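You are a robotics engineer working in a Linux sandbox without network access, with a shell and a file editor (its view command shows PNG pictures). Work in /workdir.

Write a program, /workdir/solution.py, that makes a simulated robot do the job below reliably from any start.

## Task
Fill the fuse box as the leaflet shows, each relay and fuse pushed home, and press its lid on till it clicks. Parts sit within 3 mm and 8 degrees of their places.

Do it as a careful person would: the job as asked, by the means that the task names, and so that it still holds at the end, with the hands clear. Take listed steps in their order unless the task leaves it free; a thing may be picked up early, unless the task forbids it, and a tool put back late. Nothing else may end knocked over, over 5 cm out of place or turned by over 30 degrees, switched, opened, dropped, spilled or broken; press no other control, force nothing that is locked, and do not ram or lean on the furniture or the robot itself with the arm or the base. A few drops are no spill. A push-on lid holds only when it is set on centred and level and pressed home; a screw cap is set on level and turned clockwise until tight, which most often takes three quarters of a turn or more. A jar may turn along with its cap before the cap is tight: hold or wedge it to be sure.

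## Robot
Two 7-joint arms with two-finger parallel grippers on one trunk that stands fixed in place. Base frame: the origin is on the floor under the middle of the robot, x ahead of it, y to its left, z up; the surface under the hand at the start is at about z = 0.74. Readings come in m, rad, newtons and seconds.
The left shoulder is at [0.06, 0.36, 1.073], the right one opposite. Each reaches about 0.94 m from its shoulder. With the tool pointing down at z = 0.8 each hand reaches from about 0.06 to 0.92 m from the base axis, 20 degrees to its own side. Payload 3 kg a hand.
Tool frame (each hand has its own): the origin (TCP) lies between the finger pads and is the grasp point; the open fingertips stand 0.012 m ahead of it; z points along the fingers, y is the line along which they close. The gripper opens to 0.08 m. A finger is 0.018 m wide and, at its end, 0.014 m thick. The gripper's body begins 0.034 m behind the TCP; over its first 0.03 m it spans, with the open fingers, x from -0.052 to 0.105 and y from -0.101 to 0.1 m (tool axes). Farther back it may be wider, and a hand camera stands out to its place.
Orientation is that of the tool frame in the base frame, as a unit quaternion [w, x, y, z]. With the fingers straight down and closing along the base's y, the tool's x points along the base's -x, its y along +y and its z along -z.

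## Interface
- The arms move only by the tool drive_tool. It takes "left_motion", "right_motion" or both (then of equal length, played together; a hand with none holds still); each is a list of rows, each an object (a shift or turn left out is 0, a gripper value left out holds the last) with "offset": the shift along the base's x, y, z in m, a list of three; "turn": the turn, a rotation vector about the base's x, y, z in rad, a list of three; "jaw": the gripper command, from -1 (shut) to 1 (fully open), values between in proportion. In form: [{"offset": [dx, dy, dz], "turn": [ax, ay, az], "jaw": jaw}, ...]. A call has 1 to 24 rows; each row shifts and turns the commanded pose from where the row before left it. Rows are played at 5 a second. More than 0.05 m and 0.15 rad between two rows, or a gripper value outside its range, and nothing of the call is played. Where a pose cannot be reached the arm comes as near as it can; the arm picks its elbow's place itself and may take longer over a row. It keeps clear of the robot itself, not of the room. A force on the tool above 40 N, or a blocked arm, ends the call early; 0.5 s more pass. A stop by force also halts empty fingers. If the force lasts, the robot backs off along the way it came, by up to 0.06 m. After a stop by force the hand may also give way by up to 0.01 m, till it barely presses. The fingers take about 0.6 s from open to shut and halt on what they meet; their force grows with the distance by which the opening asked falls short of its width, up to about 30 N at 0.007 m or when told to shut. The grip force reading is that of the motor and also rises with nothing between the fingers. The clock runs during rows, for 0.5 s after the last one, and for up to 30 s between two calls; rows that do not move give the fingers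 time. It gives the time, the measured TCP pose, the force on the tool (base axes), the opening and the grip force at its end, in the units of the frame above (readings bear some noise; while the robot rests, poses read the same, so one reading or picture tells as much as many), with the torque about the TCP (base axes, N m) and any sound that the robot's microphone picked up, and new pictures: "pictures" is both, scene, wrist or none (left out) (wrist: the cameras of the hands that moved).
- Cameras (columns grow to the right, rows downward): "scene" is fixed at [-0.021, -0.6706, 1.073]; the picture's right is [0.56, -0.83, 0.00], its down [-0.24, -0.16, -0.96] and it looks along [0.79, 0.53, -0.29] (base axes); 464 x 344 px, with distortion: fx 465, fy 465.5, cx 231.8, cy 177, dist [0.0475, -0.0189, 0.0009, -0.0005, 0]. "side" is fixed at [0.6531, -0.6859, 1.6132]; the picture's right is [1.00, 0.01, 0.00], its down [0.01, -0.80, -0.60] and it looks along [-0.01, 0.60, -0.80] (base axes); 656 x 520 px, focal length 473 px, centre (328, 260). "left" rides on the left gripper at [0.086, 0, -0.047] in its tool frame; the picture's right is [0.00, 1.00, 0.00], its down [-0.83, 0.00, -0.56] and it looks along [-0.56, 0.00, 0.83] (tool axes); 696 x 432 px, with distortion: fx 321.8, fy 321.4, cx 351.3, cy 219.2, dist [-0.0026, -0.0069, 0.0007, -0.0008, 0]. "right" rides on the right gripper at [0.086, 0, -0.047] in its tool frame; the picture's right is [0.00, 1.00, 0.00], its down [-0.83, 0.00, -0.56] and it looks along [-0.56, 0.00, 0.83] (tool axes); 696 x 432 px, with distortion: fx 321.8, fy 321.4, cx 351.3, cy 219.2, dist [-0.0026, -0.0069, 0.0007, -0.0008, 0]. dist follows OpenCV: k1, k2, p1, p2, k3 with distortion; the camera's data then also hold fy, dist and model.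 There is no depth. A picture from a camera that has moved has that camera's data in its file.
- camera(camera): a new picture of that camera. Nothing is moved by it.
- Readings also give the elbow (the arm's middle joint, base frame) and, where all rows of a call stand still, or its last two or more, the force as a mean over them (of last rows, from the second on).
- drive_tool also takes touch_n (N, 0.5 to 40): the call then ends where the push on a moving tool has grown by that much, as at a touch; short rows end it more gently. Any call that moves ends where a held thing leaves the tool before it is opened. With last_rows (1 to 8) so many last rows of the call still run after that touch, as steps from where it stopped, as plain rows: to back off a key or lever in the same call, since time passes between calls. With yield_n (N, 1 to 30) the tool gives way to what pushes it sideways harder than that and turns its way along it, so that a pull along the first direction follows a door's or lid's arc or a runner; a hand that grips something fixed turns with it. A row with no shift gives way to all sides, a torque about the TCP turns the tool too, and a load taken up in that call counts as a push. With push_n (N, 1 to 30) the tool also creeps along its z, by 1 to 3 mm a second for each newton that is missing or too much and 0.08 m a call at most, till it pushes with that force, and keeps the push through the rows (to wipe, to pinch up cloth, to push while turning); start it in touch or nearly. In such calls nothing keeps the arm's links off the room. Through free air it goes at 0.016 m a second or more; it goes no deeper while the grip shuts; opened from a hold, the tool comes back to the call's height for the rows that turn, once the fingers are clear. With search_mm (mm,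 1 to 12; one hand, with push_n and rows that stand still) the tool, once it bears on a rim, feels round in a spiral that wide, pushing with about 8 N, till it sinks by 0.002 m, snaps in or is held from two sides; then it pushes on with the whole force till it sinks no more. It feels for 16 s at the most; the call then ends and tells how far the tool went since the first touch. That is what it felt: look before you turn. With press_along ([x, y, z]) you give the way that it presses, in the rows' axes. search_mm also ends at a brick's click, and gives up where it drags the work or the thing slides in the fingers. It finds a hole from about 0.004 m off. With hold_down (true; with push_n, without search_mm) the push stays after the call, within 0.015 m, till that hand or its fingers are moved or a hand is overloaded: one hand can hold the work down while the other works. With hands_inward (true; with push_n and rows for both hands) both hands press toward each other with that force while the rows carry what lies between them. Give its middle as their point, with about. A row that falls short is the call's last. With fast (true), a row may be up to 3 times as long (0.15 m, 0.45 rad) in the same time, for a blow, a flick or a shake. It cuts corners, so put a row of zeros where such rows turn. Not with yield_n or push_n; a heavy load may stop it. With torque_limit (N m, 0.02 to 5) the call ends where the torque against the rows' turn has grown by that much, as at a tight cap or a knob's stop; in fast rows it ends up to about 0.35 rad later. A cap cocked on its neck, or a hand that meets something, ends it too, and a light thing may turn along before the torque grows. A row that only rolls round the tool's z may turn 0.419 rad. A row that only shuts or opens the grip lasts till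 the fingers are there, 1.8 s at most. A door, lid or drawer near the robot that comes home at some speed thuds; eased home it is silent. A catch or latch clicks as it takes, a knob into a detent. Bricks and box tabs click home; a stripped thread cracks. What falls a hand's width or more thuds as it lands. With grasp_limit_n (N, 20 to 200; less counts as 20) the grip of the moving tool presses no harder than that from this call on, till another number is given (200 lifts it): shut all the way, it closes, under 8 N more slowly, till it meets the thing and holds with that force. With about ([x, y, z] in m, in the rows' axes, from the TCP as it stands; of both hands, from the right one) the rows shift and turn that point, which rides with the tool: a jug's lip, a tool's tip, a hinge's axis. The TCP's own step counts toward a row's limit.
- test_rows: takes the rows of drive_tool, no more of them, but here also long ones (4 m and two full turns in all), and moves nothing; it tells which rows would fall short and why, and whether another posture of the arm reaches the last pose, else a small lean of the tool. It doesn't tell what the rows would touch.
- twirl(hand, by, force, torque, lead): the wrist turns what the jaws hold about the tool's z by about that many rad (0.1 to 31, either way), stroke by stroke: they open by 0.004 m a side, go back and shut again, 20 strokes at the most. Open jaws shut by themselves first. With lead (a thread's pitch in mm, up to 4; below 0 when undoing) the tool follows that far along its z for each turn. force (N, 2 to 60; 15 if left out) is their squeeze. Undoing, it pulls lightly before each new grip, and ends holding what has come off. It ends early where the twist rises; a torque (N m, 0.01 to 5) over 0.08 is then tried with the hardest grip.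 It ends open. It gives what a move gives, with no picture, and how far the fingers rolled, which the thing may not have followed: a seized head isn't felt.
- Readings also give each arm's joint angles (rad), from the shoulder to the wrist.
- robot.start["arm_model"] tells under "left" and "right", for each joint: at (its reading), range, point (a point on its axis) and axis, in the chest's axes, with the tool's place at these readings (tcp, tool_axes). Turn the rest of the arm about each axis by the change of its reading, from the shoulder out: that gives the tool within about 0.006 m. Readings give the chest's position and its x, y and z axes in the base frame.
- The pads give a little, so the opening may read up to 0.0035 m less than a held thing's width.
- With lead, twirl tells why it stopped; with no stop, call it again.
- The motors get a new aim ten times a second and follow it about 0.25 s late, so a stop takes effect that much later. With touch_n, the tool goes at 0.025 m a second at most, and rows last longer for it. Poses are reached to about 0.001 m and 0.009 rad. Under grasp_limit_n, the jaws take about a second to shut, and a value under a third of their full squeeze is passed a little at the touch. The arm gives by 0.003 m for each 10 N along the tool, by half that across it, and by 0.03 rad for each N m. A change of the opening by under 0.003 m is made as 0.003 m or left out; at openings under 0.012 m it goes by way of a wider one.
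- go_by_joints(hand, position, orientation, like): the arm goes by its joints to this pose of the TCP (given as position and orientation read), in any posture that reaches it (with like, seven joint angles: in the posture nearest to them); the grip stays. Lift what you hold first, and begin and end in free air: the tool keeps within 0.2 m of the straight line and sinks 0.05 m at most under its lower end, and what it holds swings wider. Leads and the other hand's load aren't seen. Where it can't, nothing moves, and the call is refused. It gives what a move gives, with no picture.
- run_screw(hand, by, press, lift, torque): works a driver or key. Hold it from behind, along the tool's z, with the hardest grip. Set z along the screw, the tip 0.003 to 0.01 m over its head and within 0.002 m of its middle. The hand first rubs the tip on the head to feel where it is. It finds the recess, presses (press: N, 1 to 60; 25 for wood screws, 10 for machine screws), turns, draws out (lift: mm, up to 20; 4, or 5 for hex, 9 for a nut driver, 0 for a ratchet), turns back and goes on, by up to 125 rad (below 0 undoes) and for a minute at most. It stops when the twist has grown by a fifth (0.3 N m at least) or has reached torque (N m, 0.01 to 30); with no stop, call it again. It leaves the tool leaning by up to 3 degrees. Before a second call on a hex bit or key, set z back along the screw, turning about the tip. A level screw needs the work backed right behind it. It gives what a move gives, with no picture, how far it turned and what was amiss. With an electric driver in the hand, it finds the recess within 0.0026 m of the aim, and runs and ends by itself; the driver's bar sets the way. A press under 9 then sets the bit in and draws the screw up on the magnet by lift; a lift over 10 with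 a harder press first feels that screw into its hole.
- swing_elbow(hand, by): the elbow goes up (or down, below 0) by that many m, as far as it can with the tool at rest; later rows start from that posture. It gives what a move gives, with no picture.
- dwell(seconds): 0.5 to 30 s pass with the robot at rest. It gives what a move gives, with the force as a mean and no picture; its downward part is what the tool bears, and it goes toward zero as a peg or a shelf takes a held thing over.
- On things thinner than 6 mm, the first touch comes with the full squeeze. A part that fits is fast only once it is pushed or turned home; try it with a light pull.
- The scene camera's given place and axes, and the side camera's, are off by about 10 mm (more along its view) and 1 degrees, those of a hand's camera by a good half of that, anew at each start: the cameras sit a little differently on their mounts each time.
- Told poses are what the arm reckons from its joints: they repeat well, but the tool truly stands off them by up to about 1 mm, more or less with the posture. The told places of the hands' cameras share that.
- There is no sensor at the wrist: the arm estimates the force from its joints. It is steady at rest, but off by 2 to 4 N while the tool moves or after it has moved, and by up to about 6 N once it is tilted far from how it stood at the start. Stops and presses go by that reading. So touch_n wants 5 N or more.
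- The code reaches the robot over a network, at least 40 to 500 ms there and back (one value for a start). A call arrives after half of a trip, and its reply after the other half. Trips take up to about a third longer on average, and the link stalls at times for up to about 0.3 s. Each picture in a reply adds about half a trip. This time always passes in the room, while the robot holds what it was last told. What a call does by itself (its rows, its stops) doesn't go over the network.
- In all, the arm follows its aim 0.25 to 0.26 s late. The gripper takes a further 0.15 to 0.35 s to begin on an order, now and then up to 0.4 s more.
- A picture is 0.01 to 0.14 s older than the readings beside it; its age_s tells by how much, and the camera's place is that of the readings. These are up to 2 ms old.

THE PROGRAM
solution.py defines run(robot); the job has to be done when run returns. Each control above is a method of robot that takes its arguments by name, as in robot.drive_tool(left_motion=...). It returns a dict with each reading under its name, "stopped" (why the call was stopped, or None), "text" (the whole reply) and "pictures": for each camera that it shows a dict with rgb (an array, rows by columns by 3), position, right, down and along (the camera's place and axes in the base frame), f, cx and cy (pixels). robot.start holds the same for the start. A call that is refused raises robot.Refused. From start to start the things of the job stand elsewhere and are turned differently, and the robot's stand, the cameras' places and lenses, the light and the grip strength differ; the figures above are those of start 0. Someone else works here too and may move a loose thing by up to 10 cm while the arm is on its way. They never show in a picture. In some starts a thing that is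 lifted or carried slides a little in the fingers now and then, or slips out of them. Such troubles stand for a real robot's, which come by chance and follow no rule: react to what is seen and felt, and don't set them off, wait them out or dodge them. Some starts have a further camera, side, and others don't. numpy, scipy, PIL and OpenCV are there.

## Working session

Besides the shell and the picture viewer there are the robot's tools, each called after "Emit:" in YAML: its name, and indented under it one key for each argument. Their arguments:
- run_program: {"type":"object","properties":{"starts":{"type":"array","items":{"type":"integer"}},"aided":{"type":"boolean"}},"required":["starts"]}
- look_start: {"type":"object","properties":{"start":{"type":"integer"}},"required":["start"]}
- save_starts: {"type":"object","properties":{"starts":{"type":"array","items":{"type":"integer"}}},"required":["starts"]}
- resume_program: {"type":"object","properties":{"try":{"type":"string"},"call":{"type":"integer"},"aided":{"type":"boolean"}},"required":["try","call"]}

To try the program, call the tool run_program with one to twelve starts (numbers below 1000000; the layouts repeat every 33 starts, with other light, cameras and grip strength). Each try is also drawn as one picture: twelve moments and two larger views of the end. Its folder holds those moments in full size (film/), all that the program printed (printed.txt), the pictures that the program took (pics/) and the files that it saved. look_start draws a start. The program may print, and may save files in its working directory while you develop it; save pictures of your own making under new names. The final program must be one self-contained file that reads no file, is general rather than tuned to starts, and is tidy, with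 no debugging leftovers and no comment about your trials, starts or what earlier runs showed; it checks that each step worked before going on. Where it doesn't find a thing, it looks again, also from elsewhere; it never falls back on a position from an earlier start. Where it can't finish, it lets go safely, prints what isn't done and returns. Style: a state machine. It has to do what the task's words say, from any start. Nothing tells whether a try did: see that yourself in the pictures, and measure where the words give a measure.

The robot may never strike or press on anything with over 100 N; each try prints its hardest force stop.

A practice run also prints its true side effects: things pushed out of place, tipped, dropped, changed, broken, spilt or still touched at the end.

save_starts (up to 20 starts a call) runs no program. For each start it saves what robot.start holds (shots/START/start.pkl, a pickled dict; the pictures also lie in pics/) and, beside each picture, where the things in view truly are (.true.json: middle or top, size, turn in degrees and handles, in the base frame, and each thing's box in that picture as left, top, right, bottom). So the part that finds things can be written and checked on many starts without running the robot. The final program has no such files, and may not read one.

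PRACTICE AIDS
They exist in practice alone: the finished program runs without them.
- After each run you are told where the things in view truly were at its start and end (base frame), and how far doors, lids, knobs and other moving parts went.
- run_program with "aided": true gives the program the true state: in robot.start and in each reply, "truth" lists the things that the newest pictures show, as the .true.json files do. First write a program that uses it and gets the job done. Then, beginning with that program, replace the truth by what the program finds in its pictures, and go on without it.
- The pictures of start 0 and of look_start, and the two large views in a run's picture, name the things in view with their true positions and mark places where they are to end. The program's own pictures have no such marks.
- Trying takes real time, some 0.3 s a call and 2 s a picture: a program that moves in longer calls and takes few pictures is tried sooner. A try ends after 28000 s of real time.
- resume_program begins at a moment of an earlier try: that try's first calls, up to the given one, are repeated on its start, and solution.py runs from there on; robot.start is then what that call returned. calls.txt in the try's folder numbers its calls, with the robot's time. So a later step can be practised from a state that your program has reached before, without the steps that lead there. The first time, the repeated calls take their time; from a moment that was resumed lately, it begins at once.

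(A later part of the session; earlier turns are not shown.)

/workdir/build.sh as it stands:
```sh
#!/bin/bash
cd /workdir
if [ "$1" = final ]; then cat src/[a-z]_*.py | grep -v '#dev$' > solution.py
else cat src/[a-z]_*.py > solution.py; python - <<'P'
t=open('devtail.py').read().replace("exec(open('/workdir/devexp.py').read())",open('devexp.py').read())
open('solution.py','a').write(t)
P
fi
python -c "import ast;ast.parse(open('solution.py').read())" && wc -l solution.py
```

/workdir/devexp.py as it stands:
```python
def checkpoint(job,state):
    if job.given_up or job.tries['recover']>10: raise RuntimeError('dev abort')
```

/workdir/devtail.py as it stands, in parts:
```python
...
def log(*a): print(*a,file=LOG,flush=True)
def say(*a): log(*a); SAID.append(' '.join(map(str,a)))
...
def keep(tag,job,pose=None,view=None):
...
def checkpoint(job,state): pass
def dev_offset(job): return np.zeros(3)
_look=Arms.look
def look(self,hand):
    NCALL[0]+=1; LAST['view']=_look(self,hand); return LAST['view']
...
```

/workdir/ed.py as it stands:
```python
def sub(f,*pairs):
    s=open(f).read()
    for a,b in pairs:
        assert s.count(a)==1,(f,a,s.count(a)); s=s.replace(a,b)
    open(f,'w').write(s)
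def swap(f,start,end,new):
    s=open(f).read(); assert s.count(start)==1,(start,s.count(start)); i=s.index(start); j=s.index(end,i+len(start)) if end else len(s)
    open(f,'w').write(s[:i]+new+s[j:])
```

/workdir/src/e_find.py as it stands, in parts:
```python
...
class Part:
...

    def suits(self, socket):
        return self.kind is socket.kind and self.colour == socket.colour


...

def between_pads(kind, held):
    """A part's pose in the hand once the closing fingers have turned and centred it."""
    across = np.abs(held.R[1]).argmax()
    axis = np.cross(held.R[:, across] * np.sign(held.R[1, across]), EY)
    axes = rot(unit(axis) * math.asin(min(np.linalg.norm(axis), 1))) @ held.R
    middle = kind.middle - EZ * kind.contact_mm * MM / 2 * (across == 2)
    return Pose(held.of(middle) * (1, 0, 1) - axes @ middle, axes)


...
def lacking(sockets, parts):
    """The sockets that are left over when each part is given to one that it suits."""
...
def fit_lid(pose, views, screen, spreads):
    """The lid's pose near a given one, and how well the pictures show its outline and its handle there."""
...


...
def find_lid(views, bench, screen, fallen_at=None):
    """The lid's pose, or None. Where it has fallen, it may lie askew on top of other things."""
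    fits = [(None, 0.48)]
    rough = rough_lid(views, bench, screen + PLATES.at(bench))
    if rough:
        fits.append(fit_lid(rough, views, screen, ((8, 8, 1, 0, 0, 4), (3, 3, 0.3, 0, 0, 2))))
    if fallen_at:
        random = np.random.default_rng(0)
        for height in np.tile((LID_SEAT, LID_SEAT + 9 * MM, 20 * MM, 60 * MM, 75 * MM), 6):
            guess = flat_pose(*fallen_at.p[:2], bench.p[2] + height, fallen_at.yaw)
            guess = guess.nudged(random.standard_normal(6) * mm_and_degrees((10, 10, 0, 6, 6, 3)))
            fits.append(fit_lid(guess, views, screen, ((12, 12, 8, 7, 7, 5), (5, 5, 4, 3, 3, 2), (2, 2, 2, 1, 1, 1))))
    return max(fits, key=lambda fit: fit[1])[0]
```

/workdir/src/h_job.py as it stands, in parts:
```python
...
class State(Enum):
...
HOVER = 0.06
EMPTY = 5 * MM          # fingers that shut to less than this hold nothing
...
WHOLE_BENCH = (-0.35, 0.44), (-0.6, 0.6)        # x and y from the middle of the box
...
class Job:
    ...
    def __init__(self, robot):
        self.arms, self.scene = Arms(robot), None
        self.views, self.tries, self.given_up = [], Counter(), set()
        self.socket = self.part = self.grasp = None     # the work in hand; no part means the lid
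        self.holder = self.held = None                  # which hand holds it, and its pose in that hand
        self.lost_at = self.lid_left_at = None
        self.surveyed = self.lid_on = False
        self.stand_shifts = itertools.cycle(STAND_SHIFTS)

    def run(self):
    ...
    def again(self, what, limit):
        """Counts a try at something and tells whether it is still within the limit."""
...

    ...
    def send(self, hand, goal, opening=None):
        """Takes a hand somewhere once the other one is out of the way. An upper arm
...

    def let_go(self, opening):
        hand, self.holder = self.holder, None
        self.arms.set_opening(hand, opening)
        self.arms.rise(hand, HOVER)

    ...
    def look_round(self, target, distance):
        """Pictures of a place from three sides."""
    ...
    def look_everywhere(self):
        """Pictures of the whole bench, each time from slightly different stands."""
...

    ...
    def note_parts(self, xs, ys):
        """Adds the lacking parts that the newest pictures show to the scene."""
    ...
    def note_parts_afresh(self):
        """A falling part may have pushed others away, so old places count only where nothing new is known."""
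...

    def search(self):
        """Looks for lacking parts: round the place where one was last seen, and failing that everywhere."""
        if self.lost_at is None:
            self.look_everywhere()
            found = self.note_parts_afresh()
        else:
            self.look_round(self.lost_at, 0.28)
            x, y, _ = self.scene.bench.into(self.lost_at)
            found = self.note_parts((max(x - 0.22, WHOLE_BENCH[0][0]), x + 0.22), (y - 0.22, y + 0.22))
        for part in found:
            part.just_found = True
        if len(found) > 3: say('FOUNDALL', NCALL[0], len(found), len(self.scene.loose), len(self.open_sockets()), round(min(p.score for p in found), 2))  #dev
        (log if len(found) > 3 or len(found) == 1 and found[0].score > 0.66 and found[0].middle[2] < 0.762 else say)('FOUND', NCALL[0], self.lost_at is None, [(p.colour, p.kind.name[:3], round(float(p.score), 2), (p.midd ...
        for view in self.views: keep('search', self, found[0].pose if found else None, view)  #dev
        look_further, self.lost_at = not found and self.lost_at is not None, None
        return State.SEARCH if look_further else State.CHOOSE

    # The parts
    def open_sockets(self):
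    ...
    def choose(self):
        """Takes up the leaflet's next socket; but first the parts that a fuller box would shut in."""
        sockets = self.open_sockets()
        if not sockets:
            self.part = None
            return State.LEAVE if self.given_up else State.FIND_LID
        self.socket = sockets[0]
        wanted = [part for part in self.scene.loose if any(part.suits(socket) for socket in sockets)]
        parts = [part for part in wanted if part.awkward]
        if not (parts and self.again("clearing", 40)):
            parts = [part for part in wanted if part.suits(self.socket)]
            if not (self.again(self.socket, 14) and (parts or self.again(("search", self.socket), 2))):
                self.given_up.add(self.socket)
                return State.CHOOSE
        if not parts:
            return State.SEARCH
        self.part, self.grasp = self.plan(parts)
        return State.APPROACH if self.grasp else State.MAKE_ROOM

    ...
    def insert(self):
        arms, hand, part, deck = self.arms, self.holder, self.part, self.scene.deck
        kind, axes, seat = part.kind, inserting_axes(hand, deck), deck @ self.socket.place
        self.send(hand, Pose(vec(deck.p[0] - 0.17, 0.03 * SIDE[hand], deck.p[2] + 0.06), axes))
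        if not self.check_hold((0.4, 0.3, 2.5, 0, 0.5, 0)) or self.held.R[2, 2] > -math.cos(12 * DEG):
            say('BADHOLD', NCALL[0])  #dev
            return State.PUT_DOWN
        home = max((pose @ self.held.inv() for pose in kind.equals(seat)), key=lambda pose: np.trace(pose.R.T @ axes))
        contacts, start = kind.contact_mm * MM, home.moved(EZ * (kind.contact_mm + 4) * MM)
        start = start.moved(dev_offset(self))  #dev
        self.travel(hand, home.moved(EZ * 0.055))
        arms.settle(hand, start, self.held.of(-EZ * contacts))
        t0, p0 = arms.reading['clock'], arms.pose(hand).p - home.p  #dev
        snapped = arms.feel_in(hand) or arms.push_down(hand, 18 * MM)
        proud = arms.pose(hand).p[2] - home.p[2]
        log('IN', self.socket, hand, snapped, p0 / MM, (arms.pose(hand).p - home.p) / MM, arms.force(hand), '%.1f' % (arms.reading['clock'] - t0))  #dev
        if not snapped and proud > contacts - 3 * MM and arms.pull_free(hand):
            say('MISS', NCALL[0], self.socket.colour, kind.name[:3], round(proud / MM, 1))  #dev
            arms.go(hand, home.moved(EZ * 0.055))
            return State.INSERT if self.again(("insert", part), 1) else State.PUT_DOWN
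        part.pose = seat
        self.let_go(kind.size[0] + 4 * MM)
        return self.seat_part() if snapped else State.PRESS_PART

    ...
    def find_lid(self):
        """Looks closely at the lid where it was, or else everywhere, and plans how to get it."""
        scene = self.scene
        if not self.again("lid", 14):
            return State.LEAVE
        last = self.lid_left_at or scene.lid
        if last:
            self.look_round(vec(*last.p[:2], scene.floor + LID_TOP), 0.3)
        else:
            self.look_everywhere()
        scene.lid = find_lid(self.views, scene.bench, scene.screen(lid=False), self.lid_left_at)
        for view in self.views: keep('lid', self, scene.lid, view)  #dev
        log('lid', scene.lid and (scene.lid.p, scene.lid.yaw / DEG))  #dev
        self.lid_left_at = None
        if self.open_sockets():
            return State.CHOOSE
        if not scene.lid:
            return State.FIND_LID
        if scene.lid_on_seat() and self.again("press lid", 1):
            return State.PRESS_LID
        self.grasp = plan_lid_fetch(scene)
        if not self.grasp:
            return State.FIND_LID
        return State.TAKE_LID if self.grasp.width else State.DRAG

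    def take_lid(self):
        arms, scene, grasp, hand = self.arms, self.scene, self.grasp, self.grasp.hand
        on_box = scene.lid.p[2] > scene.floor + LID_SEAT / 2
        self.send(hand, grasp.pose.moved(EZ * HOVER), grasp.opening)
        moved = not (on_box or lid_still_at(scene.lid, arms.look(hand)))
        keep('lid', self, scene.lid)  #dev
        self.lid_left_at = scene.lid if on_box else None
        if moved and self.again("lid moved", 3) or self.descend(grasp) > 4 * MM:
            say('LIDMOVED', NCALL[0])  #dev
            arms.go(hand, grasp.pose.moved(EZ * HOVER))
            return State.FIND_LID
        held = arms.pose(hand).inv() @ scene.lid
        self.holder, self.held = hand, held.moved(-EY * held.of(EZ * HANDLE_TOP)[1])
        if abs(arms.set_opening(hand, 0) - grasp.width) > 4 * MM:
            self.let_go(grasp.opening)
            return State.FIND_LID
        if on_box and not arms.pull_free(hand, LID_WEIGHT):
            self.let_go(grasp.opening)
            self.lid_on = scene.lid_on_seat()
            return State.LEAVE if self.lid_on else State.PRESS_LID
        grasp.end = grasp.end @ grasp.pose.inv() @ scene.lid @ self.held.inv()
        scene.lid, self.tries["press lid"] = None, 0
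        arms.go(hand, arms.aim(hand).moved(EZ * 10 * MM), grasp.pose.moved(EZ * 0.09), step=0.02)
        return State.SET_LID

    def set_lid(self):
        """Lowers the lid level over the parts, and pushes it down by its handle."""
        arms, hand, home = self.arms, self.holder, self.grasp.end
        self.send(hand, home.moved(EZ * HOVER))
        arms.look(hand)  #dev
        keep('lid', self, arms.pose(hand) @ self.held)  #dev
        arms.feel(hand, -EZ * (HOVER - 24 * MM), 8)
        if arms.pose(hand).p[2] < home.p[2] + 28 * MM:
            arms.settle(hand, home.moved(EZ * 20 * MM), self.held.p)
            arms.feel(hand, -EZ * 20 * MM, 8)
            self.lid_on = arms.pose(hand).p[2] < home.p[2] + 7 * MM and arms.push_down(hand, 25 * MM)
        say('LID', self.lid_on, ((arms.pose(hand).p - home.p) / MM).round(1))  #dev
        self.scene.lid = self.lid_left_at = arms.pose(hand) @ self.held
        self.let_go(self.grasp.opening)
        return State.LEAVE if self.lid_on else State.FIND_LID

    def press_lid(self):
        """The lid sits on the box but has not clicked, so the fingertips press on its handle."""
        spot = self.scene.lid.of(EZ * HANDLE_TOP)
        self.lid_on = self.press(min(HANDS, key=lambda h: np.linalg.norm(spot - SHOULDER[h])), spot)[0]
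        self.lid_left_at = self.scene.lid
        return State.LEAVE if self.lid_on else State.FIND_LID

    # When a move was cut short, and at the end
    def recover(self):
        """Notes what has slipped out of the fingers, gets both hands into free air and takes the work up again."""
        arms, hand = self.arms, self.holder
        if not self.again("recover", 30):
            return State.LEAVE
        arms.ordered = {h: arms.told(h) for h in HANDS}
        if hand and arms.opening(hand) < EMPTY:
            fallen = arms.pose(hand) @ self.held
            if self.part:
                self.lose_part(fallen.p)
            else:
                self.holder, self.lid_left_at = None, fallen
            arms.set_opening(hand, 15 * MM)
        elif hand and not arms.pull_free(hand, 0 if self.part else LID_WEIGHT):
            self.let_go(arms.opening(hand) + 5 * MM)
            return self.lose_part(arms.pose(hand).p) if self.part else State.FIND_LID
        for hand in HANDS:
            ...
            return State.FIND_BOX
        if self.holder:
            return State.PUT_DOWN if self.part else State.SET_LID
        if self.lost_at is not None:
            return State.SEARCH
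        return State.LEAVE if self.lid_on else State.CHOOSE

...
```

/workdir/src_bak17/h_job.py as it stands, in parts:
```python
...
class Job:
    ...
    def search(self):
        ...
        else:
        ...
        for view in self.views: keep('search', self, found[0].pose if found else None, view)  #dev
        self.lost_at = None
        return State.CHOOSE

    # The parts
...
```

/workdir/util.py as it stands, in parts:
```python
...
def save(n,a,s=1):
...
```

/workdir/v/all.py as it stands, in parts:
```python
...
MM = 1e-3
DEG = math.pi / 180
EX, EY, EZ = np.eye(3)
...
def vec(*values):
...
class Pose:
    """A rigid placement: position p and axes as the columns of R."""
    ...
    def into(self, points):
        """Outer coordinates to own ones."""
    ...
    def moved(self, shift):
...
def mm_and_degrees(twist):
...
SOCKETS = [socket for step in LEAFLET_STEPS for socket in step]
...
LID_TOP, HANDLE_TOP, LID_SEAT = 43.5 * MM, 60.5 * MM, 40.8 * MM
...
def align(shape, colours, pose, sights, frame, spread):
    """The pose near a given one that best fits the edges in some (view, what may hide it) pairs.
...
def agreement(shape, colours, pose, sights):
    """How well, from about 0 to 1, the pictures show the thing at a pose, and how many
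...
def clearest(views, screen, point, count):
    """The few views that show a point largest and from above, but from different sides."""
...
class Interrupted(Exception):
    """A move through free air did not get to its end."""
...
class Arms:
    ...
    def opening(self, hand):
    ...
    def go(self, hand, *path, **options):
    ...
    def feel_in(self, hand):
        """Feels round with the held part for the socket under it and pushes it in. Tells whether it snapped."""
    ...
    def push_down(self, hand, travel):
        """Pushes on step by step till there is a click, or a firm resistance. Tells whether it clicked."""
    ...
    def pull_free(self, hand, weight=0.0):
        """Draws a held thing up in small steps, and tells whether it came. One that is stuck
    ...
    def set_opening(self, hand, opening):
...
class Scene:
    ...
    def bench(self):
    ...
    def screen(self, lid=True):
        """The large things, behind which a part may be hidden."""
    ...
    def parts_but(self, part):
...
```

```bash
cd /workdir && export OMP_NUM_THREADS=1 OPENBLAS_NUM_THREADS=1 && python - <<'E'
from ed import *
sub('src/e_find.py',
('''def between_pads(kind, held):''','''def is_gone(part, views, screen):
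    """Whether pictures show the place of a part, but not the part."""
    shape, colours, sights = part.kind.shape, part.kind.colours(part.colour), clearest(views, screen, part.middle, 3)
    pose = align(shape, colours, part.pose, sights, Pose(part.middle), mm_and_degrees((1.5, 1.5, 1, 0, 0, 4)))
    score, outline = agreement(shape, colours, pose, sights)
    log('twin %.2f %.0f' % (score, outline))  #dev
    return outline > 40 and score < 0.3


def between_pads(kind, held):'''))
sub('src/h_job.py',
('''        self.surveyed = self.lid_on = False
''','''        self.surveyed = self.lid_on = False
        self.in_doubt = False                           # whether something may lie where it is not known to
'''),
('''    def let_go(self, opening):''','''    def still_holds(self):
        return self.arms.set_opening(self.holder, 0) >= EMPTY

    def let_go(self, opening):'''),
('''        if self.lost_at is None:
            self.look_everywhere()
            found = self.note_parts_afresh()
        else:
            self.look_round(self.lost_at, 0.28)
            x, y, _ = self.scene.bench.into(self.lost_at)
            found = self.note_parts((max(x - 0.22, WHOLE_BENCH[0][0]), x + 0.22), (y - 0.22, y + 0.22))
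''','''        if self.lost_at is None:
            self.look_everywhere()
            found, self.in_doubt = self.note_parts_afresh(), False
        else:
            self.look_round(self.lost_at, 0.28)
            self.forget_moved_twins()
            x, y, _ = self.scene.bench.into(self.lost_at)
            found = self.note_parts((max(x - 0.22, WHOLE_BENCH[0][0]), x + 0.22), (y - 0.22, y + 0.22))
            self.in_doubt |= any(self.part.suits(socket) for socket in lacking(self.open_sockets(), self.scene.loose))
'''),
('''        look_further, self.lost_at = not found and self.lost_at is not None, None
        return State.SEARCH if look_further else State.CHOOSE
''','''        self.lost_at = None
        return State.CHOOSE
'''),
('''    def search(self):''','''    def forget_moved_twins(self):
        """A part of the same sort that has been moved would else be taken for the lost one."""
        scene = self.scene
        for twin in [part for part in scene.loose if part.suits(self.part)]:
            if is_gone(twin, self.views, scene.screen() + scene.parts_but(twin)):
                say('TWINGONE', NCALL[0])  #dev
                scene.loose.remove(twin)

    def search(self):'''),
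('''        self.socket = sockets[0]
''','''        if self.in_doubt:
            return State.SEARCH
        self.socket = sockets[0]
'''),
('''        snapped = arms.feel_in(hand) or arms.push_down(hand, 18 * MM)
        proud = arms.pose(hand).p[2] - home.p[2]
''','''        snapped = arms.feel_in(hand) or self.still_holds() and arms.push_down(hand, 18 * MM)
'''),
('''        if not snapped and proud > contacts - 3 * MM and arms.pull_free(hand):
            say('MISS', NCALL[0], self.socket.colour, kind.name[:3], round(proud / MM, 1))  #dev
            arms.go(hand, home.moved(EZ * 0.055))
            return State.INSERT if self.again(("insert", part), 1) else State.PUT_DOWN
''','''        if not (snapped or self.still_holds()):
            raise Interrupted("the hand is empty")
        if not snapped and arms.pull_free(hand):
            say('MISS', NCALL[0], self.socket.colour, kind.name[:3], ((arms.pose(hand).p - home.p) / MM).round(1))  #dev
            arms.go(hand, home.moved(EZ * 0.055))
            if self.again(("insert", part), 1):
                return State.INSERT
            self.in_doubt = True
            return State.PUT_DOWN
'''),
('''        if hand and arms.opening(hand) < EMPTY:
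            fallen''','''        if hand and not self.still_holds():
            fallen'''),
('''        if self.holder:
            return State.PUT_DOWN if self.part else State.SET_LID
''','''        if self.holder:
            self.in_doubt = True
            return State.PUT_DOWN if self.part else State.SET_LID
'''),
('''            self.lid_on = arms.pose(hand).p[2] < home.p[2] + 7 * MM and arms.push_down(hand, 25 * MM)
''','''            proud = arms.pose(hand).p[2] - home.p[2]
            self.lid_on = proud < 14 * MM and (proud > 3 * MM and arms.feel_in(hand) or arms.push_down(hand, 25 * MM))
'''),
('''        last = self.lid_left_at or scene.lid
        if last:
            self.look_round(vec(*last.p[:2], scene.floor + LID_TOP), 0.3)
        else:
            self.look_everywhere()
        scene.lid = find_lid(self.views, scene.bench, scene.screen(lid=False), self.lid_left_at)
        for view in self.views: keep('lid', self, scene.lid, view)  #dev
        log('lid', scene.lid and (scene.lid.p, scene.lid.yaw / DEG))  #dev
        self.lid_left_at = None
''','''        for last in (scene.lid or self.lid_left_at, None):
            if last:
                self.look_round(vec(*last.p[:2], scene.floor + LID_TOP), 0.3)
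            else:
                self.look_everywhere()
            scene.lid = find_lid(self.views, scene.bench, scene.screen(lid=False), self.lid_left_at)
            for view in self.views: keep('lid', self, scene.lid, view)  #dev
            log('lid', scene.lid and (scene.lid.p, scene.lid.yaw / DEG))  #dev
            if scene.lid:
                break
'''),
('''        self.lid_left_at = scene.lid if on_box else None
''','''        self.lid_left_at = scene.lid
'''),
('''        self.lid_left_at = self.scene.lid
        return State.LEAVE if self.lid_on else State.FIND_LID
''','''        return State.LEAVE if self.lid_on else State.FIND_LID
'''),
)
sub('src/e_find.py',('''    def suits(self, socket):
        return self.kind is socket.kind and self.colour == socket.colour''','''    def suits(self, other):
        """Whether a socket, or another part, is of its sort."""
        return self.kind is other.kind and self.colour == other.colour'''))
E
./build.sh; sed -n '/def find_lid(self)/,/def get_clear/p' src/h_job.py
```

```text
2270 solution.py
    def find_lid(self):
        """Looks closely at the lid where it was, or else everywhere, and plans how to get it."""
        scene = self.scene
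        if not self.again("lid", 14):
            return State.LEAVE
        for last in (scene.lid or self.lid_left_at, None):
            if last:
                self.look_round(vec(*last.p[:2], scene.floor + LID_TOP), 0.3)
            else:
                self.look_everywhere()
            scene.lid = find_lid(self.views, scene.bench, scene.screen(lid=False), self.lid_left_at)
            for view in self.views: keep('lid', self, scene.lid, view)  #dev
            log('lid', scene.lid and (scene.lid.p, scene.lid.yaw / DEG))  #dev
            if scene.lid:
                break
        if self.open_sockets():
            return State.CHOOSE
        if not scene.lid:
            return State.FIND_LID
        if scene.lid_on_seat() and self.again("press lid", 1):
            return State.PRESS_LID
        self.grasp = plan_lid_fetch(scene)
        if not self.grasp:
            return State.FIND_LID
        return State.TAKE_LID if self.grasp.width else State.DRAG

    def take_lid(self):
        arms, scene, grasp, hand = self.arms, self.scene, self.grasp, self.grasp.hand
        on_box = scene.lid.p[2] > scene.floor + LID_SEAT / 2
        self.send(hand, grasp.pose.moved(EZ * HOVER), grasp.opening)
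        moved = not (on_box or lid_still_at(scene.lid, arms.look(hand)))
        keep('lid', self, scene.lid)  #dev
        self.lid_left_at = scene.lid
        if moved and self.again("lid moved", 3) or self.descend(grasp) > 4 * MM:
            say('LIDMOVED', NCALL[0])  #dev
            arms.go(hand, grasp.pose.moved(EZ * HOVER))
            return State.FIND_LID
        held = arms.pose(hand).inv() @ scene.lid
        self.holder, self.held = hand, held.moved(-EY * held.of(EZ * HANDLE_TOP)[1])
        if abs(arms.set_opening(hand, 0) - grasp.width) > 4 * MM:
            self.let_go(grasp.opening)
            return State.FIND_LID
        if on_box and not arms.pull_free(hand, LID_WEIGHT):
            self.let_go(grasp.opening)
            self.lid_on = scene.lid_on_seat()
            return State.LEAVE if self.lid_on else State.PRESS_LID
        grasp.end = grasp.end @ grasp.pose.inv() @ scene.lid @ self.held.inv()
        scene.lid, self.tries["press lid"] = None, 0
        arms.go(hand, arms.aim(hand).moved(EZ * 10 * MM), grasp.pose.moved(EZ * 0.09), step=0.02)
        return State.SET_LID

    def set_lid(self):
        """Lowers the lid level over the parts, and pushes it down by its handle."""
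        arms, hand, home = self.arms, self.holder, self.grasp.end
        self.send(hand, home.moved(EZ * HOVER))
        arms.look(hand)  #dev
        keep('lid', self, arms.pose(hand) @ self.held)  #dev
        arms.feel(hand, -EZ * (HOVER - 24 * MM), 8)
        if arms.pose(hand).p[2] < home.p[2] + 28 * MM:
            arms.settle(hand, home.moved(EZ * 20 * MM), self.held.p)
            arms.feel(hand, -EZ * 20 * MM, 8)
            proud = arms.pose(hand).p[2] - home.p[2]
            self.lid_on = proud < 14 * MM and (proud > 3 * MM and arms.feel_in(hand) or arms.push_down(hand, 25 * MM))
        say('LID', self.lid_on, ((arms.pose(hand).p - home.p) / MM).round(1))  #dev
        self.scene.lid = self.lid_left_at = arms.pose(hand) @ self.held
        self.let_go(self.grasp.opening)
        return State.LEAVE if self.lid_on else State.FIND_LID

    def press_lid(self):
        """The lid sits on the box but has not clicked, so the fingertips press on its handle."""
        spot = self.scene.lid.of(EZ * HANDLE_TOP)
        self.lid_on = self.press(min(HANDS, key=lambda h: np.linalg.norm(spot - SHOULDER[h])), spot)[0]
        return State.LEAVE if self.lid_on else State.FIND_LID

    # When a move was cut short, and at the end

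    def recover(self):
        """Notes what has slipped out of the fingers, gets both hands into free air and takes the work up again."""
        arms, hand = self.arms, self.holder
        if not self.again("recover", 30):
            return State.LEAVE
        arms.ordered = {h: arms.told(h) for h in HANDS}
        if hand and not self.still_holds():
            fallen = arms.pose(hand) @ self.held
            if self.part:
                self.lose_part(fallen.p)
            else:
                self.holder, self.lid_left_at = None, fallen
            arms.set_opening(hand, 15 * MM)
        elif hand and not arms.pull_free(hand, 0 if self.part else LID_WEIGHT):
            self.let_go(arms.opening(hand) + 5 * MM)
            return self.lose_part(arms.pose(hand).p) if self.part else State.FIND_LID
        for hand in HANDS:
            self.get_clear(hand)
        if not self.surveyed:
            return State.FIND_BOX
        if self.holder:
            self.in_doubt = True
            return State.PUT_DOWN if self.part else State.SET_LID
        if self.lost_at is not None:
            return State.SEARCH
        return State.LEAVE if self.lid_on else State.CHOOSE

    def get_clear(self, hand):
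```

```bash
cd /workdir && export OMP_NUM_THREADS=1 OPENBLAS_NUM_THREADS=1 && python - <<'E'
from ed import *
sub('src/e_find.py',
('''        fits.append(fit_lid(rough, views, screen, ((8, 8, 1, 0, 0, 4), (3, 3, 0.3, 0, 0, 2))))
''','''        pose, score = fit_lid(rough, views, screen, ((8, 8, 1, 0, 0, 4), (3, 3, 0.3, 0, 0, 2)))
        fits.append((pose, score + 0.04))
'''),
('fits = [(None, 0.48)]','fits = [(None, 0.52)]'),
('''"""The lid's pose, or None. Where it has fallen, it may lie askew on top of other things."""''',
 '''"""The lid's pose, or None. It most likely lies flat on the mat; where it has fallen, it may lie askew."""'''))
sub('src/h_job.py',
('''        self.send(hand, home.moved(EZ * HOVER))
        arms.look(hand)  #dev
''','''        home = home.moved(dev_lid_offset(self))  #dev
        self.send(hand, home.moved(EZ * HOVER))
        arms.look(hand)  #dev
'''),
('''            proud = arms.pose(hand).p[2] - home.p[2]
            self.lid_on''','''            proud = arms.pose(hand).p[2] - home.p[2]
            if proud > 3 * MM: say('LIDPROUD', round(proud / MM, 1))  #dev
            self.lid_on'''))
sub('devtail.py',('def dev_offset(job): return np.zeros(3)\n','def dev_offset(job): return np.zeros(3)\ndef dev_lid_offset(job): return np.zeros(3)\n'))
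E
cat > devexp_lid.py <<'E'
RNG=np.random.default_rng()
def checkpoint(job,state):
    if job.given_up or job.tries['recover']>10 or job.tries['lid']>8: raise RuntimeError('dev abort')
    if state.name=='CHOOSE' and not job.scene.seated:
        for so in SOCKETS: job.scene.seated[so]=Part(so.kind,so.colour,job.scene.deck@so.place,1)
def dev_lid_offset(job):
    if not job.again('devlid',1): return np.zeros(3)
    a=RNG.uniform(0,6.28); r=RNG.uniform(2.5,9)*MM; o=vec(math.cos(a),math.sin(a),0)*r; say('OFF',(o/MM).round(1)[:2]); return o
E
cp devexp_lid.py devexp.py; ./build.sh
```

```text
2280 solution.py
```

Emit:
run_program:
  starts: [110,101,21,26,3,13,6,19]

```text
start 110: the program ran to its end; ended at 204 s after 108 calls; force stops 0; side effects: none; picture: runs/024_start110/film.png
truly, at the start (base frame, m): square relay middle [0.359, 0.032, 0.754], turned 171.0 degrees; square relay middle [0.705, 0.056, 0.754], turned 154.0 degrees; square relay middle [0.702, 0.226, 0.754], turned -9.0 degrees; square relay middle [0.71, -0.116, 0.754], turned -107.0 degrees; narrow relay middle [0.49, 0.202, 0.748], turned 164.0 degrees; narrow relay middle [0.724, -0.058, 0.748], turned -101.0 degrees; narrow relay middle [0.414, 0.058, 0.748], turned -172.0 degrees; cartridge fuse middle [0.498, -0.317, 0.746], turned 26.0 degrees; cartridge fuse middle [0.427, -0.145, 0.746], turned 58.0 degrees; cartridge fuse middle [0.463, -0.268, 0.746], turned 52.0 degrees; cartridge fuse middle [0.834, -0.255, 0.746], turned -70.0 degrees; cartridge fuse middle [0.7, -0.242, 0.747], turned -41.0 degrees; maxi fuse middle [0.362, -0.209, 0.744], turned 142.0 degrees; maxi fuse middle [0.497, -0.501, 0.744], turned -116.0 degrees; maxi fuse middle [0.591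, -0.256, 0.747], turned 90.0 degrees; maxi fuse middle [0.708, -0.175, 0.744], turned 166.0 degrees
truly, at the end (base frame, m): square relay middle [0.359, 0.032, 0.754], turned 171.0 degrees; square relay middle [0.705, 0.056, 0.754], turned 154.0 degrees; square relay middle [0.702, 0.226, 0.754], turned -9.0 degrees; square relay middle [0.71, -0.116, 0.754], turned -107.0 degrees; narrow relay middle [0.49, 0.202, 0.748], turned 164.0 degrees; narrow relay middle [0.724, -0.058, 0.748], turned -101.0 degrees; narrow relay middle [0.414, 0.058, 0.748], turned -172.0 degrees; cartridge fuse middle [0.498, -0.317, 0.746], turned 26.0 degrees; cartridge fuse middle [0.427, -0.145, 0.746], turned 58.0 degrees; cartridge fuse middle [0.463, -0.268, 0.746], turned 52.0 degrees; cartridge fuse middle [0.834, -0.255, 0.746], turned -70.0 degrees; cartridge fuse middle [0.7, -0.242, 0.747], turned -41.0 degrees; maxi fuse middle [0.362, -0.209, 0.744], turned 142.0 degrees; maxi fuse middle [0.497, -0.501, 0.744], turned -116.0 degrees; maxi fuse middle [0.591, -0.256, 0.747], turned 90.0 degrees; maxi fuse middle [0.708, -0.175, 0.744], turned 166.0 degrees
All parts are pushed home and the lid is on.
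seated 18 snaps 1 clock 204.3 real 366 OFF [8.1 -2.6]; LIDPROUD 9.0; LID False [5.8 3.1 1.7]; LID True [0.0 -0.500 -0.100]

start 101: the program ran to its end; ended at 174 s after 80 calls; force stops 0; side effects: none; picture: runs/024_start101/film.png
truly, at the start (base frame, m): square relay middle [0.445, 0.206, 0.754], turned 0.0 degrees; square relay middle [0.808, -0.125, 0.754], turned -129.0 degrees; square relay middle [0.806, 0.185, 0.754], turned 91.0 degrees; square relay middle [0.476, -0.021, 0.754], turned 21.0 degrees; narrow relay middle [0.608, 0.105, 0.753], turned -23.0 degrees; narrow relay middle [0.444, 0.109, 0.748], turned -21.0 degrees; narrow relay middle [0.618, 0.371, 0.748], turned -114.0 degrees; cartridge fuse middle [0.433, -0.13, 0.746], turned 70.0 degrees; cartridge fuse middle [0.465, -0.3, 0.746], turned 180.0 degrees; cartridge fuse middle [0.38, -0.287, 0.746], turned 180.0 degrees; cartridge fuse middle [0.758, -0.065, 0.746], turned 67.0 degrees; cartridge fuse middle [0.532, -0.105, 0.75], turned 180.0 degrees; maxi fuse middle [0.482, -0.251, 0.744], turned -178.0 degrees; maxi fuse middle [0.637, -0.427, 0.744], turned 44.0 degrees; maxi fuse middle [0.566, -0.402, 0.746], turned -166.0 degrees; maxi fuse middle [0.66, -0.196, 0.749], turned -91.0 degrees
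truly, at the end (base frame, m): square relay middle [0.445, 0.206, 0.754], turned 0.0 degrees; square relay middle [0.808, -0.125, 0.754], turned -129.0 degrees; square relay middle [0.806, 0.185, 0.754], turned 91.0 degrees; square relay middle [0.476, -0.021, 0.754], turned 21.0 degrees; narrow relay middle [0.608, 0.105, 0.753], turned -23.0 degrees; narrow relay middle [0.444, 0.109, 0.748], turned -21.0 degrees; narrow relay middle [0.618, 0.371, 0.748], turned -114.0 degrees; cartridge fuse middle [0.433, -0.13, 0.746], turned 70.0 degrees; cartridge fuse middle [0.465, -0.3, 0.746], turned 180.0 degrees; cartridge fuse middle [0.38, -0.287, 0.746], turned 180.0 degrees; cartridge fuse middle [0.758, -0.065, 0.746], turned 67.0 degrees; cartridge fuse middle [0.532, -0.105, 0.75], turned 180.0 degrees; maxi fuse middle [0.482, -0.251, 0.744], turned -178.0 degrees; maxi fuse middle [0.637, -0.427, 0.744], turned 44.0 degrees; maxi fuse middle [0.566, -0.402, 0.746], turned -166.0 degrees; maxi fuse middle [0.66, -0.196, 0.749], turned -91.0 degrees
All parts are pushed home and the lid is on.
seated 18 snaps 1 clock 174.5 real 331 LIDMOVED 54; OFF [0.200 4.8]; LIDPROUD 7.3; LID True [-0.300 -4.6 -2.1]

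start 21: the program ran to its end; ended at 248 s after 128 calls; force stops 0; side effects: none; picture: runs/024_start21/film.png
truly, at the start (base frame, m): square relay middle [0.836, 0.291, 0.754], turned 49.0 degrees; square relay middle [0.552, -0.121, 0.754], turned 80.0 degrees; square relay middle [0.526, 0.022, 0.754], turned 99.0 degrees; square relay middle [0.841, 0.041, 0.754], turned 151.0 degrees; narrow relay middle [0.656, 0.052, 0.752], turned -159.0 degrees; narrow relay middle [0.502, 0.109, 0.748], turned -63.0 degrees; narrow relay middle [0.85, -0.026, 0.748], turned 117.0 degrees; cartridge fuse middle [0.815, -0.209, 0.746], turned 86.0 degrees; cartridge fuse middle [0.606, -0.255, 0.746], turned 55.0 degrees; cartridge fuse middle [0.519, -0.414, 0.746], turned -70.0 degrees; cartridge fuse middle [0.797, -0.27, 0.746], turned -67.0 degrees; cartridge fuse middle [0.561, -0.318, 0.746], turned 2.0 degrees; maxi fuse middle [0.502, -0.182, 0.744], turned -93.0 degrees; maxi fuse middle [0.755, -0.507, 0.744], turned -91.0 degrees; maxi fuse middle [0.566, -0.252, 0.744], turned -18.0 degrees; maxi fuse middle [0.862, -0.153, 0.744], turned 172.0 degrees
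truly, at the end (base frame, m): square relay middle [0.836, 0.291, 0.754], turned 49.0 degrees; square relay middle [0.552, -0.121, 0.754], turned 80.0 degrees; square relay middle [0.526, 0.022, 0.754], turned 99.0 degrees; square relay middle [0.841, 0.041, 0.754], turned 151.0 degrees; narrow relay middle [0.656, 0.052, 0.752], turned -159.0 degrees; narrow relay middle [0.502, 0.109, 0.748], turned -63.0 degrees; narrow relay middle [0.85, -0.026, 0.748], turned 117.0 degrees; cartridge fuse middle [0.815, -0.209, 0.746], turned 86.0 degrees; cartridge fuse middle [0.606, -0.255, 0.746], turned 55.0 degrees; cartridge fuse middle [0.519, -0.414, 0.746], turned -70.0 degrees; cartridge fuse middle [0.797, -0.27, 0.746], turned -67.0 degrees; cartridge fuse middle [0.561, -0.318, 0.746], turned 2.0 degrees; maxi fuse middle [0.502, -0.182, 0.744], turned -93.0 degrees; maxi fuse middle [0.755, -0.507, 0.744], turned -91.0 degrees; maxi fuse middle [0.566, -0.252, 0.744], turned -18.0 degrees; maxi fuse middle [0.862, -0.153, 0.744], turned 172.0 degrees
All parts are pushed home and the lid is on.
seated 18 snaps 1 clock 248.3 real 402 DRAG None True [-90.0 -5.0] [-87.0 -6.0] 22; OFF [8.5 2.9]; LIDPROUD 8.6; LID False [3.7 -3.1 2.2]; LID True [-0.300 0.600 -0.200]

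start 26: the program ran to its end; ended at 154 s after 73 calls; force stops 0; side effects: none; picture: runs/024_start26/film.png
truly, at the start (base frame, m): square relay middle [0.446, 0.306, 0.754], turned 18.0 degrees; square relay middle [0.826, 0.268, 0.754], turned -167.0 degrees; square relay middle [0.765, 0.299, 0.754], turned 104.0 degrees; square relay middle [0.463, 0.159, 0.754], turned -24.0 degrees; narrow relay middle [0.829, 0.147, 0.748], turned 14.0 degrees; narrow relay middle [0.742, 0.438, 0.748], turned -94.0 degrees; narrow relay middle [0.528, 0.286, 0.748], turned 176.0 degrees; cartridge fuse middle [0.836, 0.059, 0.746], turned 68.0 degrees; cartridge fuse middle [0.801, -0.026, 0.746], turned -83.0 degrees; cartridge fuse middle [0.777, 0.135, 0.746], turned 123.0 degrees; cartridge fuse middle [0.755, 0.013, 0.746], turned -79.0 degrees; cartridge fuse middle [0.498, 0.101, 0.746], turned 90.0 degrees; maxi fuse middle [0.706, -0.257, 0.748], turned -22.0 degrees; maxi fuse middle [0.473, -0.16, 0.744], turned -119.0 degrees; maxi fuse middle [0.589, -0.301, 0.744], turned -59.0 degrees; maxi fuse middle [0.678, -0.31, 0.744], turned 155.0 degrees
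truly, at the end (base frame, m): square relay middle [0.446, 0.306, 0.754], turned 18.0 degrees; square relay middle [0.826, 0.268, 0.754], turned -167.0 degrees; square relay middle [0.765, 0.299, 0.754], turned 104.0 degrees; square relay middle [0.463, 0.159, 0.754], turned -24.0 degrees; narrow relay middle [0.829, 0.147, 0.748], turned 14.0 degrees; narrow relay middle [0.742, 0.438, 0.748], turned -94.0 degrees; narrow relay middle [0.528, 0.286, 0.748], turned 176.0 degrees; cartridge fuse middle [0.836, 0.059, 0.746], turned 68.0 degrees; cartridge fuse middle [0.801, -0.026, 0.746], turned -83.0 degrees; cartridge fuse middle [0.777, 0.135, 0.746], turned 123.0 degrees; cartridge fuse middle [0.755, 0.013, 0.746], turned -79.0 degrees; cartridge fuse middle [0.498, 0.101, 0.746], turned 90.0 degrees; maxi fuse middle [0.706, -0.257, 0.748], turned -22.0 degrees; maxi fuse middle [0.473, -0.16, 0.744], turned -119.0 degrees; maxi fuse middle [0.589, -0.301, 0.744], turned -59.0 degrees; maxi fuse middle [0.678, -0.31, 0.744], turned 155.0 degrees
All parts are pushed home and the lid is on.
seated 18 snaps 1 clock 154.1 real 506 OFF [-5.0 1.9]; LIDPROUD 13.2; LID True [3.2 -2.1 2.9]

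start 3: the program ran to its end; ended at 209 s after 111 calls; force stops 1, the hardest at 40 N; side effects: none; picture: runs/024_start3/film.png
truly, at the start (base frame, m): square relay middle [0.744, 0.076, 0.754], turned 32.0 degrees; square relay middle [0.747, 0.188, 0.754], turned -90.0 degrees; square relay middle [0.512, 0.287, 0.755], turned -127.0 degrees; square relay middle [0.45, -0.013, 0.754], turned -178.0 degrees; narrow relay middle [0.637, 0.101, 0.752], turned -90.0 degrees; narrow relay middle [0.419, 0.352, 0.748], turned 92.0 degrees; narrow relay middle [0.688, 0.292, 0.748], turned -84.0 degrees; cartridge fuse middle [0.445, -0.233, 0.746], turned 20.0 degrees; cartridge fuse middle [0.491, -0.356, 0.746], turned -98.0 degrees; cartridge fuse middle [0.62, -0.435, 0.746], turned -91.0 degrees; cartridge fuse middle [0.765, -0.093, 0.746], turned 56.0 degrees; cartridge fuse middle [0.455, 0.053, 0.746], turned 164.0 degrees; maxi fuse middle [0.749, -0.15, 0.744], turned -58.0 degrees; maxi fuse middle [0.393, -0.147, 0.744], turned 176.0 degrees; maxi fuse middle [0.731, -0.213, 0.744], turned -113.0 degrees; maxi fuse middle [0.388, -0.092, 0.744], turned 162.0 degrees
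truly, at the end (base frame, m): square relay middle [0.744, 0.076, 0.754], turned 32.0 degrees; square relay middle [0.747, 0.188, 0.754], turned -90.0 degrees; square relay middle [0.512, 0.287, 0.755], turned -127.0 degrees; square relay middle [0.45, -0.013, 0.754], turned -178.0 degrees; narrow relay middle [0.637, 0.101, 0.752], turned -90.0 degrees; narrow relay middle [0.419, 0.352, 0.748], turned 92.0 degrees; narrow relay middle [0.688, 0.292, 0.748], turned -84.0 degrees; cartridge fuse middle [0.445, -0.233, 0.746], turned 20.0 degrees; cartridge fuse middle [0.491, -0.356, 0.746], turned -98.0 degrees; cartridge fuse middle [0.62, -0.435, 0.746], turned -91.0 degrees; cartridge fuse middle [0.765, -0.093, 0.746], turned 56.0 degrees; cartridge fuse middle [0.455, 0.053, 0.746], turned 164.0 degrees; maxi fuse middle [0.749, -0.15, 0.744], turned -58.0 degrees; maxi fuse middle [0.393, -0.147, 0.744], turned 176.0 degrees; maxi fuse middle [0.731, -0.213, 0.744], turned -113.0 degrees; maxi fuse middle [0.388, -0.092, 0.744], turned 162.0 degrees
All parts are pushed home and the lid is on.
seated 18 snaps 1 clock 209.1 real 385 OFF [-2.9 5.4]; LIDPROUD 7.9; LID False [3.3 2.2 2.2]; LIDPROUD 5.3; LID True [-0.900 -0.100 4.0]

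start 13: the program ran to its end; ended at 151 s after 71 calls; force stops 0; side effects: none; picture: runs/024_start13/film.png
truly, at the start (base frame, m): square relay middle [0.713, 0.213, 0.754], turned 52.0 degrees; square relay middle [0.431, 0.033, 0.754], turned -16.0 degrees; square relay middle [0.448, 0.094, 0.754], turned 171.0 degrees; square relay middle [0.685, 0.124, 0.754], turned -171.0 degrees; narrow relay middle [0.721, 0.033, 0.748], turned 62.0 degrees; narrow relay middle [0.617, 0.335, 0.748], turned -122.0 degrees; narrow relay middle [0.742, 0.092, 0.748], turned -153.0 degrees; cartridge fuse middle [0.593, -0.469, 0.746], turned 139.0 degrees; cartridge fuse middle [0.477, -0.45, 0.746], turned 35.0 degrees; cartridge fuse middle [0.39, -0.265, 0.746], turned -33.0 degrees; cartridge fuse middle [0.796, -0.184, 0.746], turned 7.0 degrees; cartridge fuse middle [0.41, -0.158, 0.746], turned 36.0 degrees; maxi fuse middle [0.515, -0.198, 0.747], turned -94.0 degrees; maxi fuse middle [0.754, -0.262, 0.744], turned 100.0 degrees; maxi fuse middle [0.562, -0.201, 0.749], turned 92.0 degrees; maxi fuse middle [0.734, -0.082, 0.744], turned -105.0 degrees
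truly, at the end (base frame, m): square relay middle [0.713, 0.213, 0.754], turned 52.0 degrees; square relay middle [0.431, 0.033, 0.754], turned -16.0 degrees; square relay middle [0.448, 0.094, 0.754], turned 171.0 degrees; square relay middle [0.685, 0.124, 0.754], turned -171.0 degrees; narrow relay middle [0.721, 0.033, 0.748], turned 62.0 degrees; narrow relay middle [0.617, 0.335, 0.748], turned -122.0 degrees; narrow relay middle [0.742, 0.092, 0.748], turned -153.0 degrees; cartridge fuse middle [0.593, -0.469, 0.746], turned 139.0 degrees; cartridge fuse middle [0.477, -0.45, 0.746], turned 35.0 degrees; cartridge fuse middle [0.39, -0.265, 0.746], turned -33.0 degrees; cartridge fuse middle [0.796, -0.184, 0.746], turned 7.0 degrees; cartridge fuse middle [0.41, -0.158, 0.746], turned 36.0 degrees; maxi fuse middle [0.515, -0.198, 0.747], turned -94.0 degrees; maxi fuse middle [0.754, -0.262, 0.744], turned 100.0 degrees; maxi fuse middle [0.562, -0.201, 0.749], turned 92.0 degrees; maxi fuse middle [0.734, -0.082, 0.744], turned -105.0 degrees
All parts are pushed home and the lid is on.
seated 18 snaps 1 clock 151.1 real 307 OFF [0.400 -5.8]; LIDPROUD 11.5; LID True [-1.400 4.7 1.5]

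start 6: the program ran to its end; ended at 216 s after 97 calls; force stops 0; side effects: none; picture: runs/024_start6/film.png
truly, at the start (base frame, m): square relay middle [0.346, 0.258, 0.754], turned 40.0 degrees; square relay middle [0.722, 0.007, 0.754], turned -136.0 degrees; square relay middle [0.498, 0.414, 0.754], turned 75.0 degrees; square relay middle [0.476, 0.237, 0.754], turned 59.0 degrees; narrow relay middle [0.721, 0.111, 0.748], turned -101.0 degrees; narrow relay middle [0.681, 0.38, 0.748], turned 49.0 degrees; narrow relay middle [0.734, 0.252, 0.748], turned 27.0 degrees; cartridge fuse middle [0.638, -0.149, 0.746], turned 171.0 degrees; cartridge fuse middle [0.46, -0.143, 0.746], turned -78.0 degrees; cartridge fuse middle [0.58, -0.368, 0.747], turned -66.0 degrees; cartridge fuse middle [0.716, -0.147, 0.746], turned 179.0 degrees; cartridge fuse middle [0.51, -0.264, 0.746], turned -88.0 degrees; maxi fuse middle [0.445, 0.017, 0.744], turned -125.0 degrees; maxi fuse middle [0.368, -0.189, 0.744], turned 44.0 degrees; maxi fuse middle [0.73, -0.036, 0.744], turned -108.0 degrees; maxi fuse middle [0.736, 0.064, 0.744], turned 176.0 degrees
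truly, at the end (base frame, m): square relay middle [0.346, 0.258, 0.754], turned 40.0 degrees; square relay middle [0.722, 0.007, 0.754], turned -136.0 degrees; square relay middle [0.498, 0.414, 0.754], turned 75.0 degrees; square relay middle [0.476, 0.237, 0.754], turned 59.0 degrees; narrow relay middle [0.721, 0.111, 0.748], turned -101.0 degrees; narrow relay middle [0.681, 0.38, 0.748], turned 49.0 degrees; narrow relay middle [0.734, 0.252, 0.748], turned 27.0 degrees; cartridge fuse middle [0.638, -0.149, 0.746], turned 171.0 degrees; cartridge fuse middle [0.46, -0.143, 0.746], turned -78.0 degrees; cartridge fuse middle [0.58, -0.368, 0.747], turned -66.0 degrees; cartridge fuse middle [0.716, -0.147, 0.746], turned 179.0 degrees; cartridge fuse middle [0.51, -0.264, 0.746], turned -88.0 degrees; maxi fuse middle [0.445, 0.017, 0.744], turned -125.0 degrees; maxi fuse middle [0.368, -0.189, 0.744], turned 44.0 degrees; maxi fuse middle [0.73, -0.036, 0.744], turned -108.0 degrees; maxi fuse middle [0.736, 0.064, 0.744], turned 176.0 degrees
All parts are pushed home and the lid is on.
seated 18 snaps 1 clock 216.0 real 347 INT TAKE_LID 64 slip; OFF [-2.9 4.5]; LIDPROUD 12.6; LID True [2.2 -4.1 3.3]

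start 19: the program ran to its end; ended at 155 s after 72 calls; force stops 0; side effects: none; picture: runs/024_start19/film.png
truly, at the start (base frame, m): square relay middle [0.441, -0.105, 0.754], turned -82.0 degrees; square relay middle [0.726, 0.098, 0.754], turned 37.0 degrees; square relay middle [0.496, 0.175, 0.754], turned 111.0 degrees; square relay middle [0.721, 0.169, 0.754], turned -46.0 degrees; narrow relay middle [0.434, 0.207, 0.748], turned 164.0 degrees; narrow relay middle [0.52, 0.311, 0.748], turned 88.0 degrees; narrow relay middle [0.38, 0.028, 0.748], turned 42.0 degrees; cartridge fuse middle [0.649, -0.202, 0.747], turned -82.0 degrees; cartridge fuse middle [0.71, -0.067, 0.746], turned -25.0 degrees; cartridge fuse middle [0.462, -0.415, 0.746], turned 101.0 degrees; cartridge fuse middle [0.722, -0.295, 0.746], turned 82.0 degrees; cartridge fuse middle [0.777, -0.275, 0.746], turned -126.0 degrees; maxi fuse middle [0.409, -0.324, 0.744], turned -154.0 degrees; maxi fuse middle [0.357, -0.237, 0.744], turned -137.0 degrees; maxi fuse middle [0.701, -0.014, 0.744], turned 85.0 degrees; maxi fuse middle [0.704, -0.355, 0.744], turned 81.0 degrees
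truly, at the end (base frame, m): square relay middle [0.441, -0.105, 0.754], turned -82.0 degrees; square relay middle [0.726, 0.098, 0.754], turned 37.0 degrees; square relay middle [0.496, 0.175, 0.754], turned 111.0 degrees; square relay middle [0.721, 0.169, 0.754], turned -46.0 degrees; narrow relay middle [0.434, 0.207, 0.748], turned 164.0 degrees; narrow relay middle [0.52, 0.311, 0.748], turned 88.0 degrees; narrow relay middle [0.38, 0.028, 0.748], turned 42.0 degrees; cartridge fuse middle [0.649, -0.202, 0.747], turned -82.0 degrees; cartridge fuse middle [0.71, -0.067, 0.746], turned -25.0 degrees; cartridge fuse middle [0.462, -0.415, 0.746], turned 101.0 degrees; cartridge fuse middle [0.722, -0.295, 0.746], turned 82.0 degrees; cartridge fuse middle [0.777, -0.275, 0.746], turned -126.0 degrees; maxi fuse middle [0.409, -0.324, 0.744], turned -154.0 degrees; maxi fuse middle [0.357, -0.237, 0.744], turned -137.0 degrees; maxi fuse middle [0.701, -0.014, 0.744], turned 85.0 degrees; maxi fuse middle [0.704, -0.355, 0.744], turned 81.0 degrees
All parts are pushed home and the lid is on.
seated 18 snaps 1 clock 155.3 real 297 OFF [4.3 -0.700]; LIDPROUD 7.7; LID True [-4.3 1.000 -2.0]
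```

```bash
cd /workdir && ls runs/024_start26/film | tail -5; python - <<'E'
from PIL import Image
ims=[]
for r in('024_start26','024_start3','024_start6','024_start19'):
    im=Image.open(f'runs/{r}/film.png'); print(im.size); w,h=im.size
    ims.append(im.crop((w//2,int(h*.56),w,h)))
W,H=ims[0].size
o=Image.new('RGB',(2*W,2*H))
for i,m in enumerate(ims): o.paste(m,(i%2*W,i//2*H))
o.save('v/a.png')
E
```

```text
07_80s.png
08_119s.png
09_135s.png
10_143s.png
11_154s.png
(1280, 1000)
(1280, 1000)
(1280, 1000)
(1280, 1000)
```

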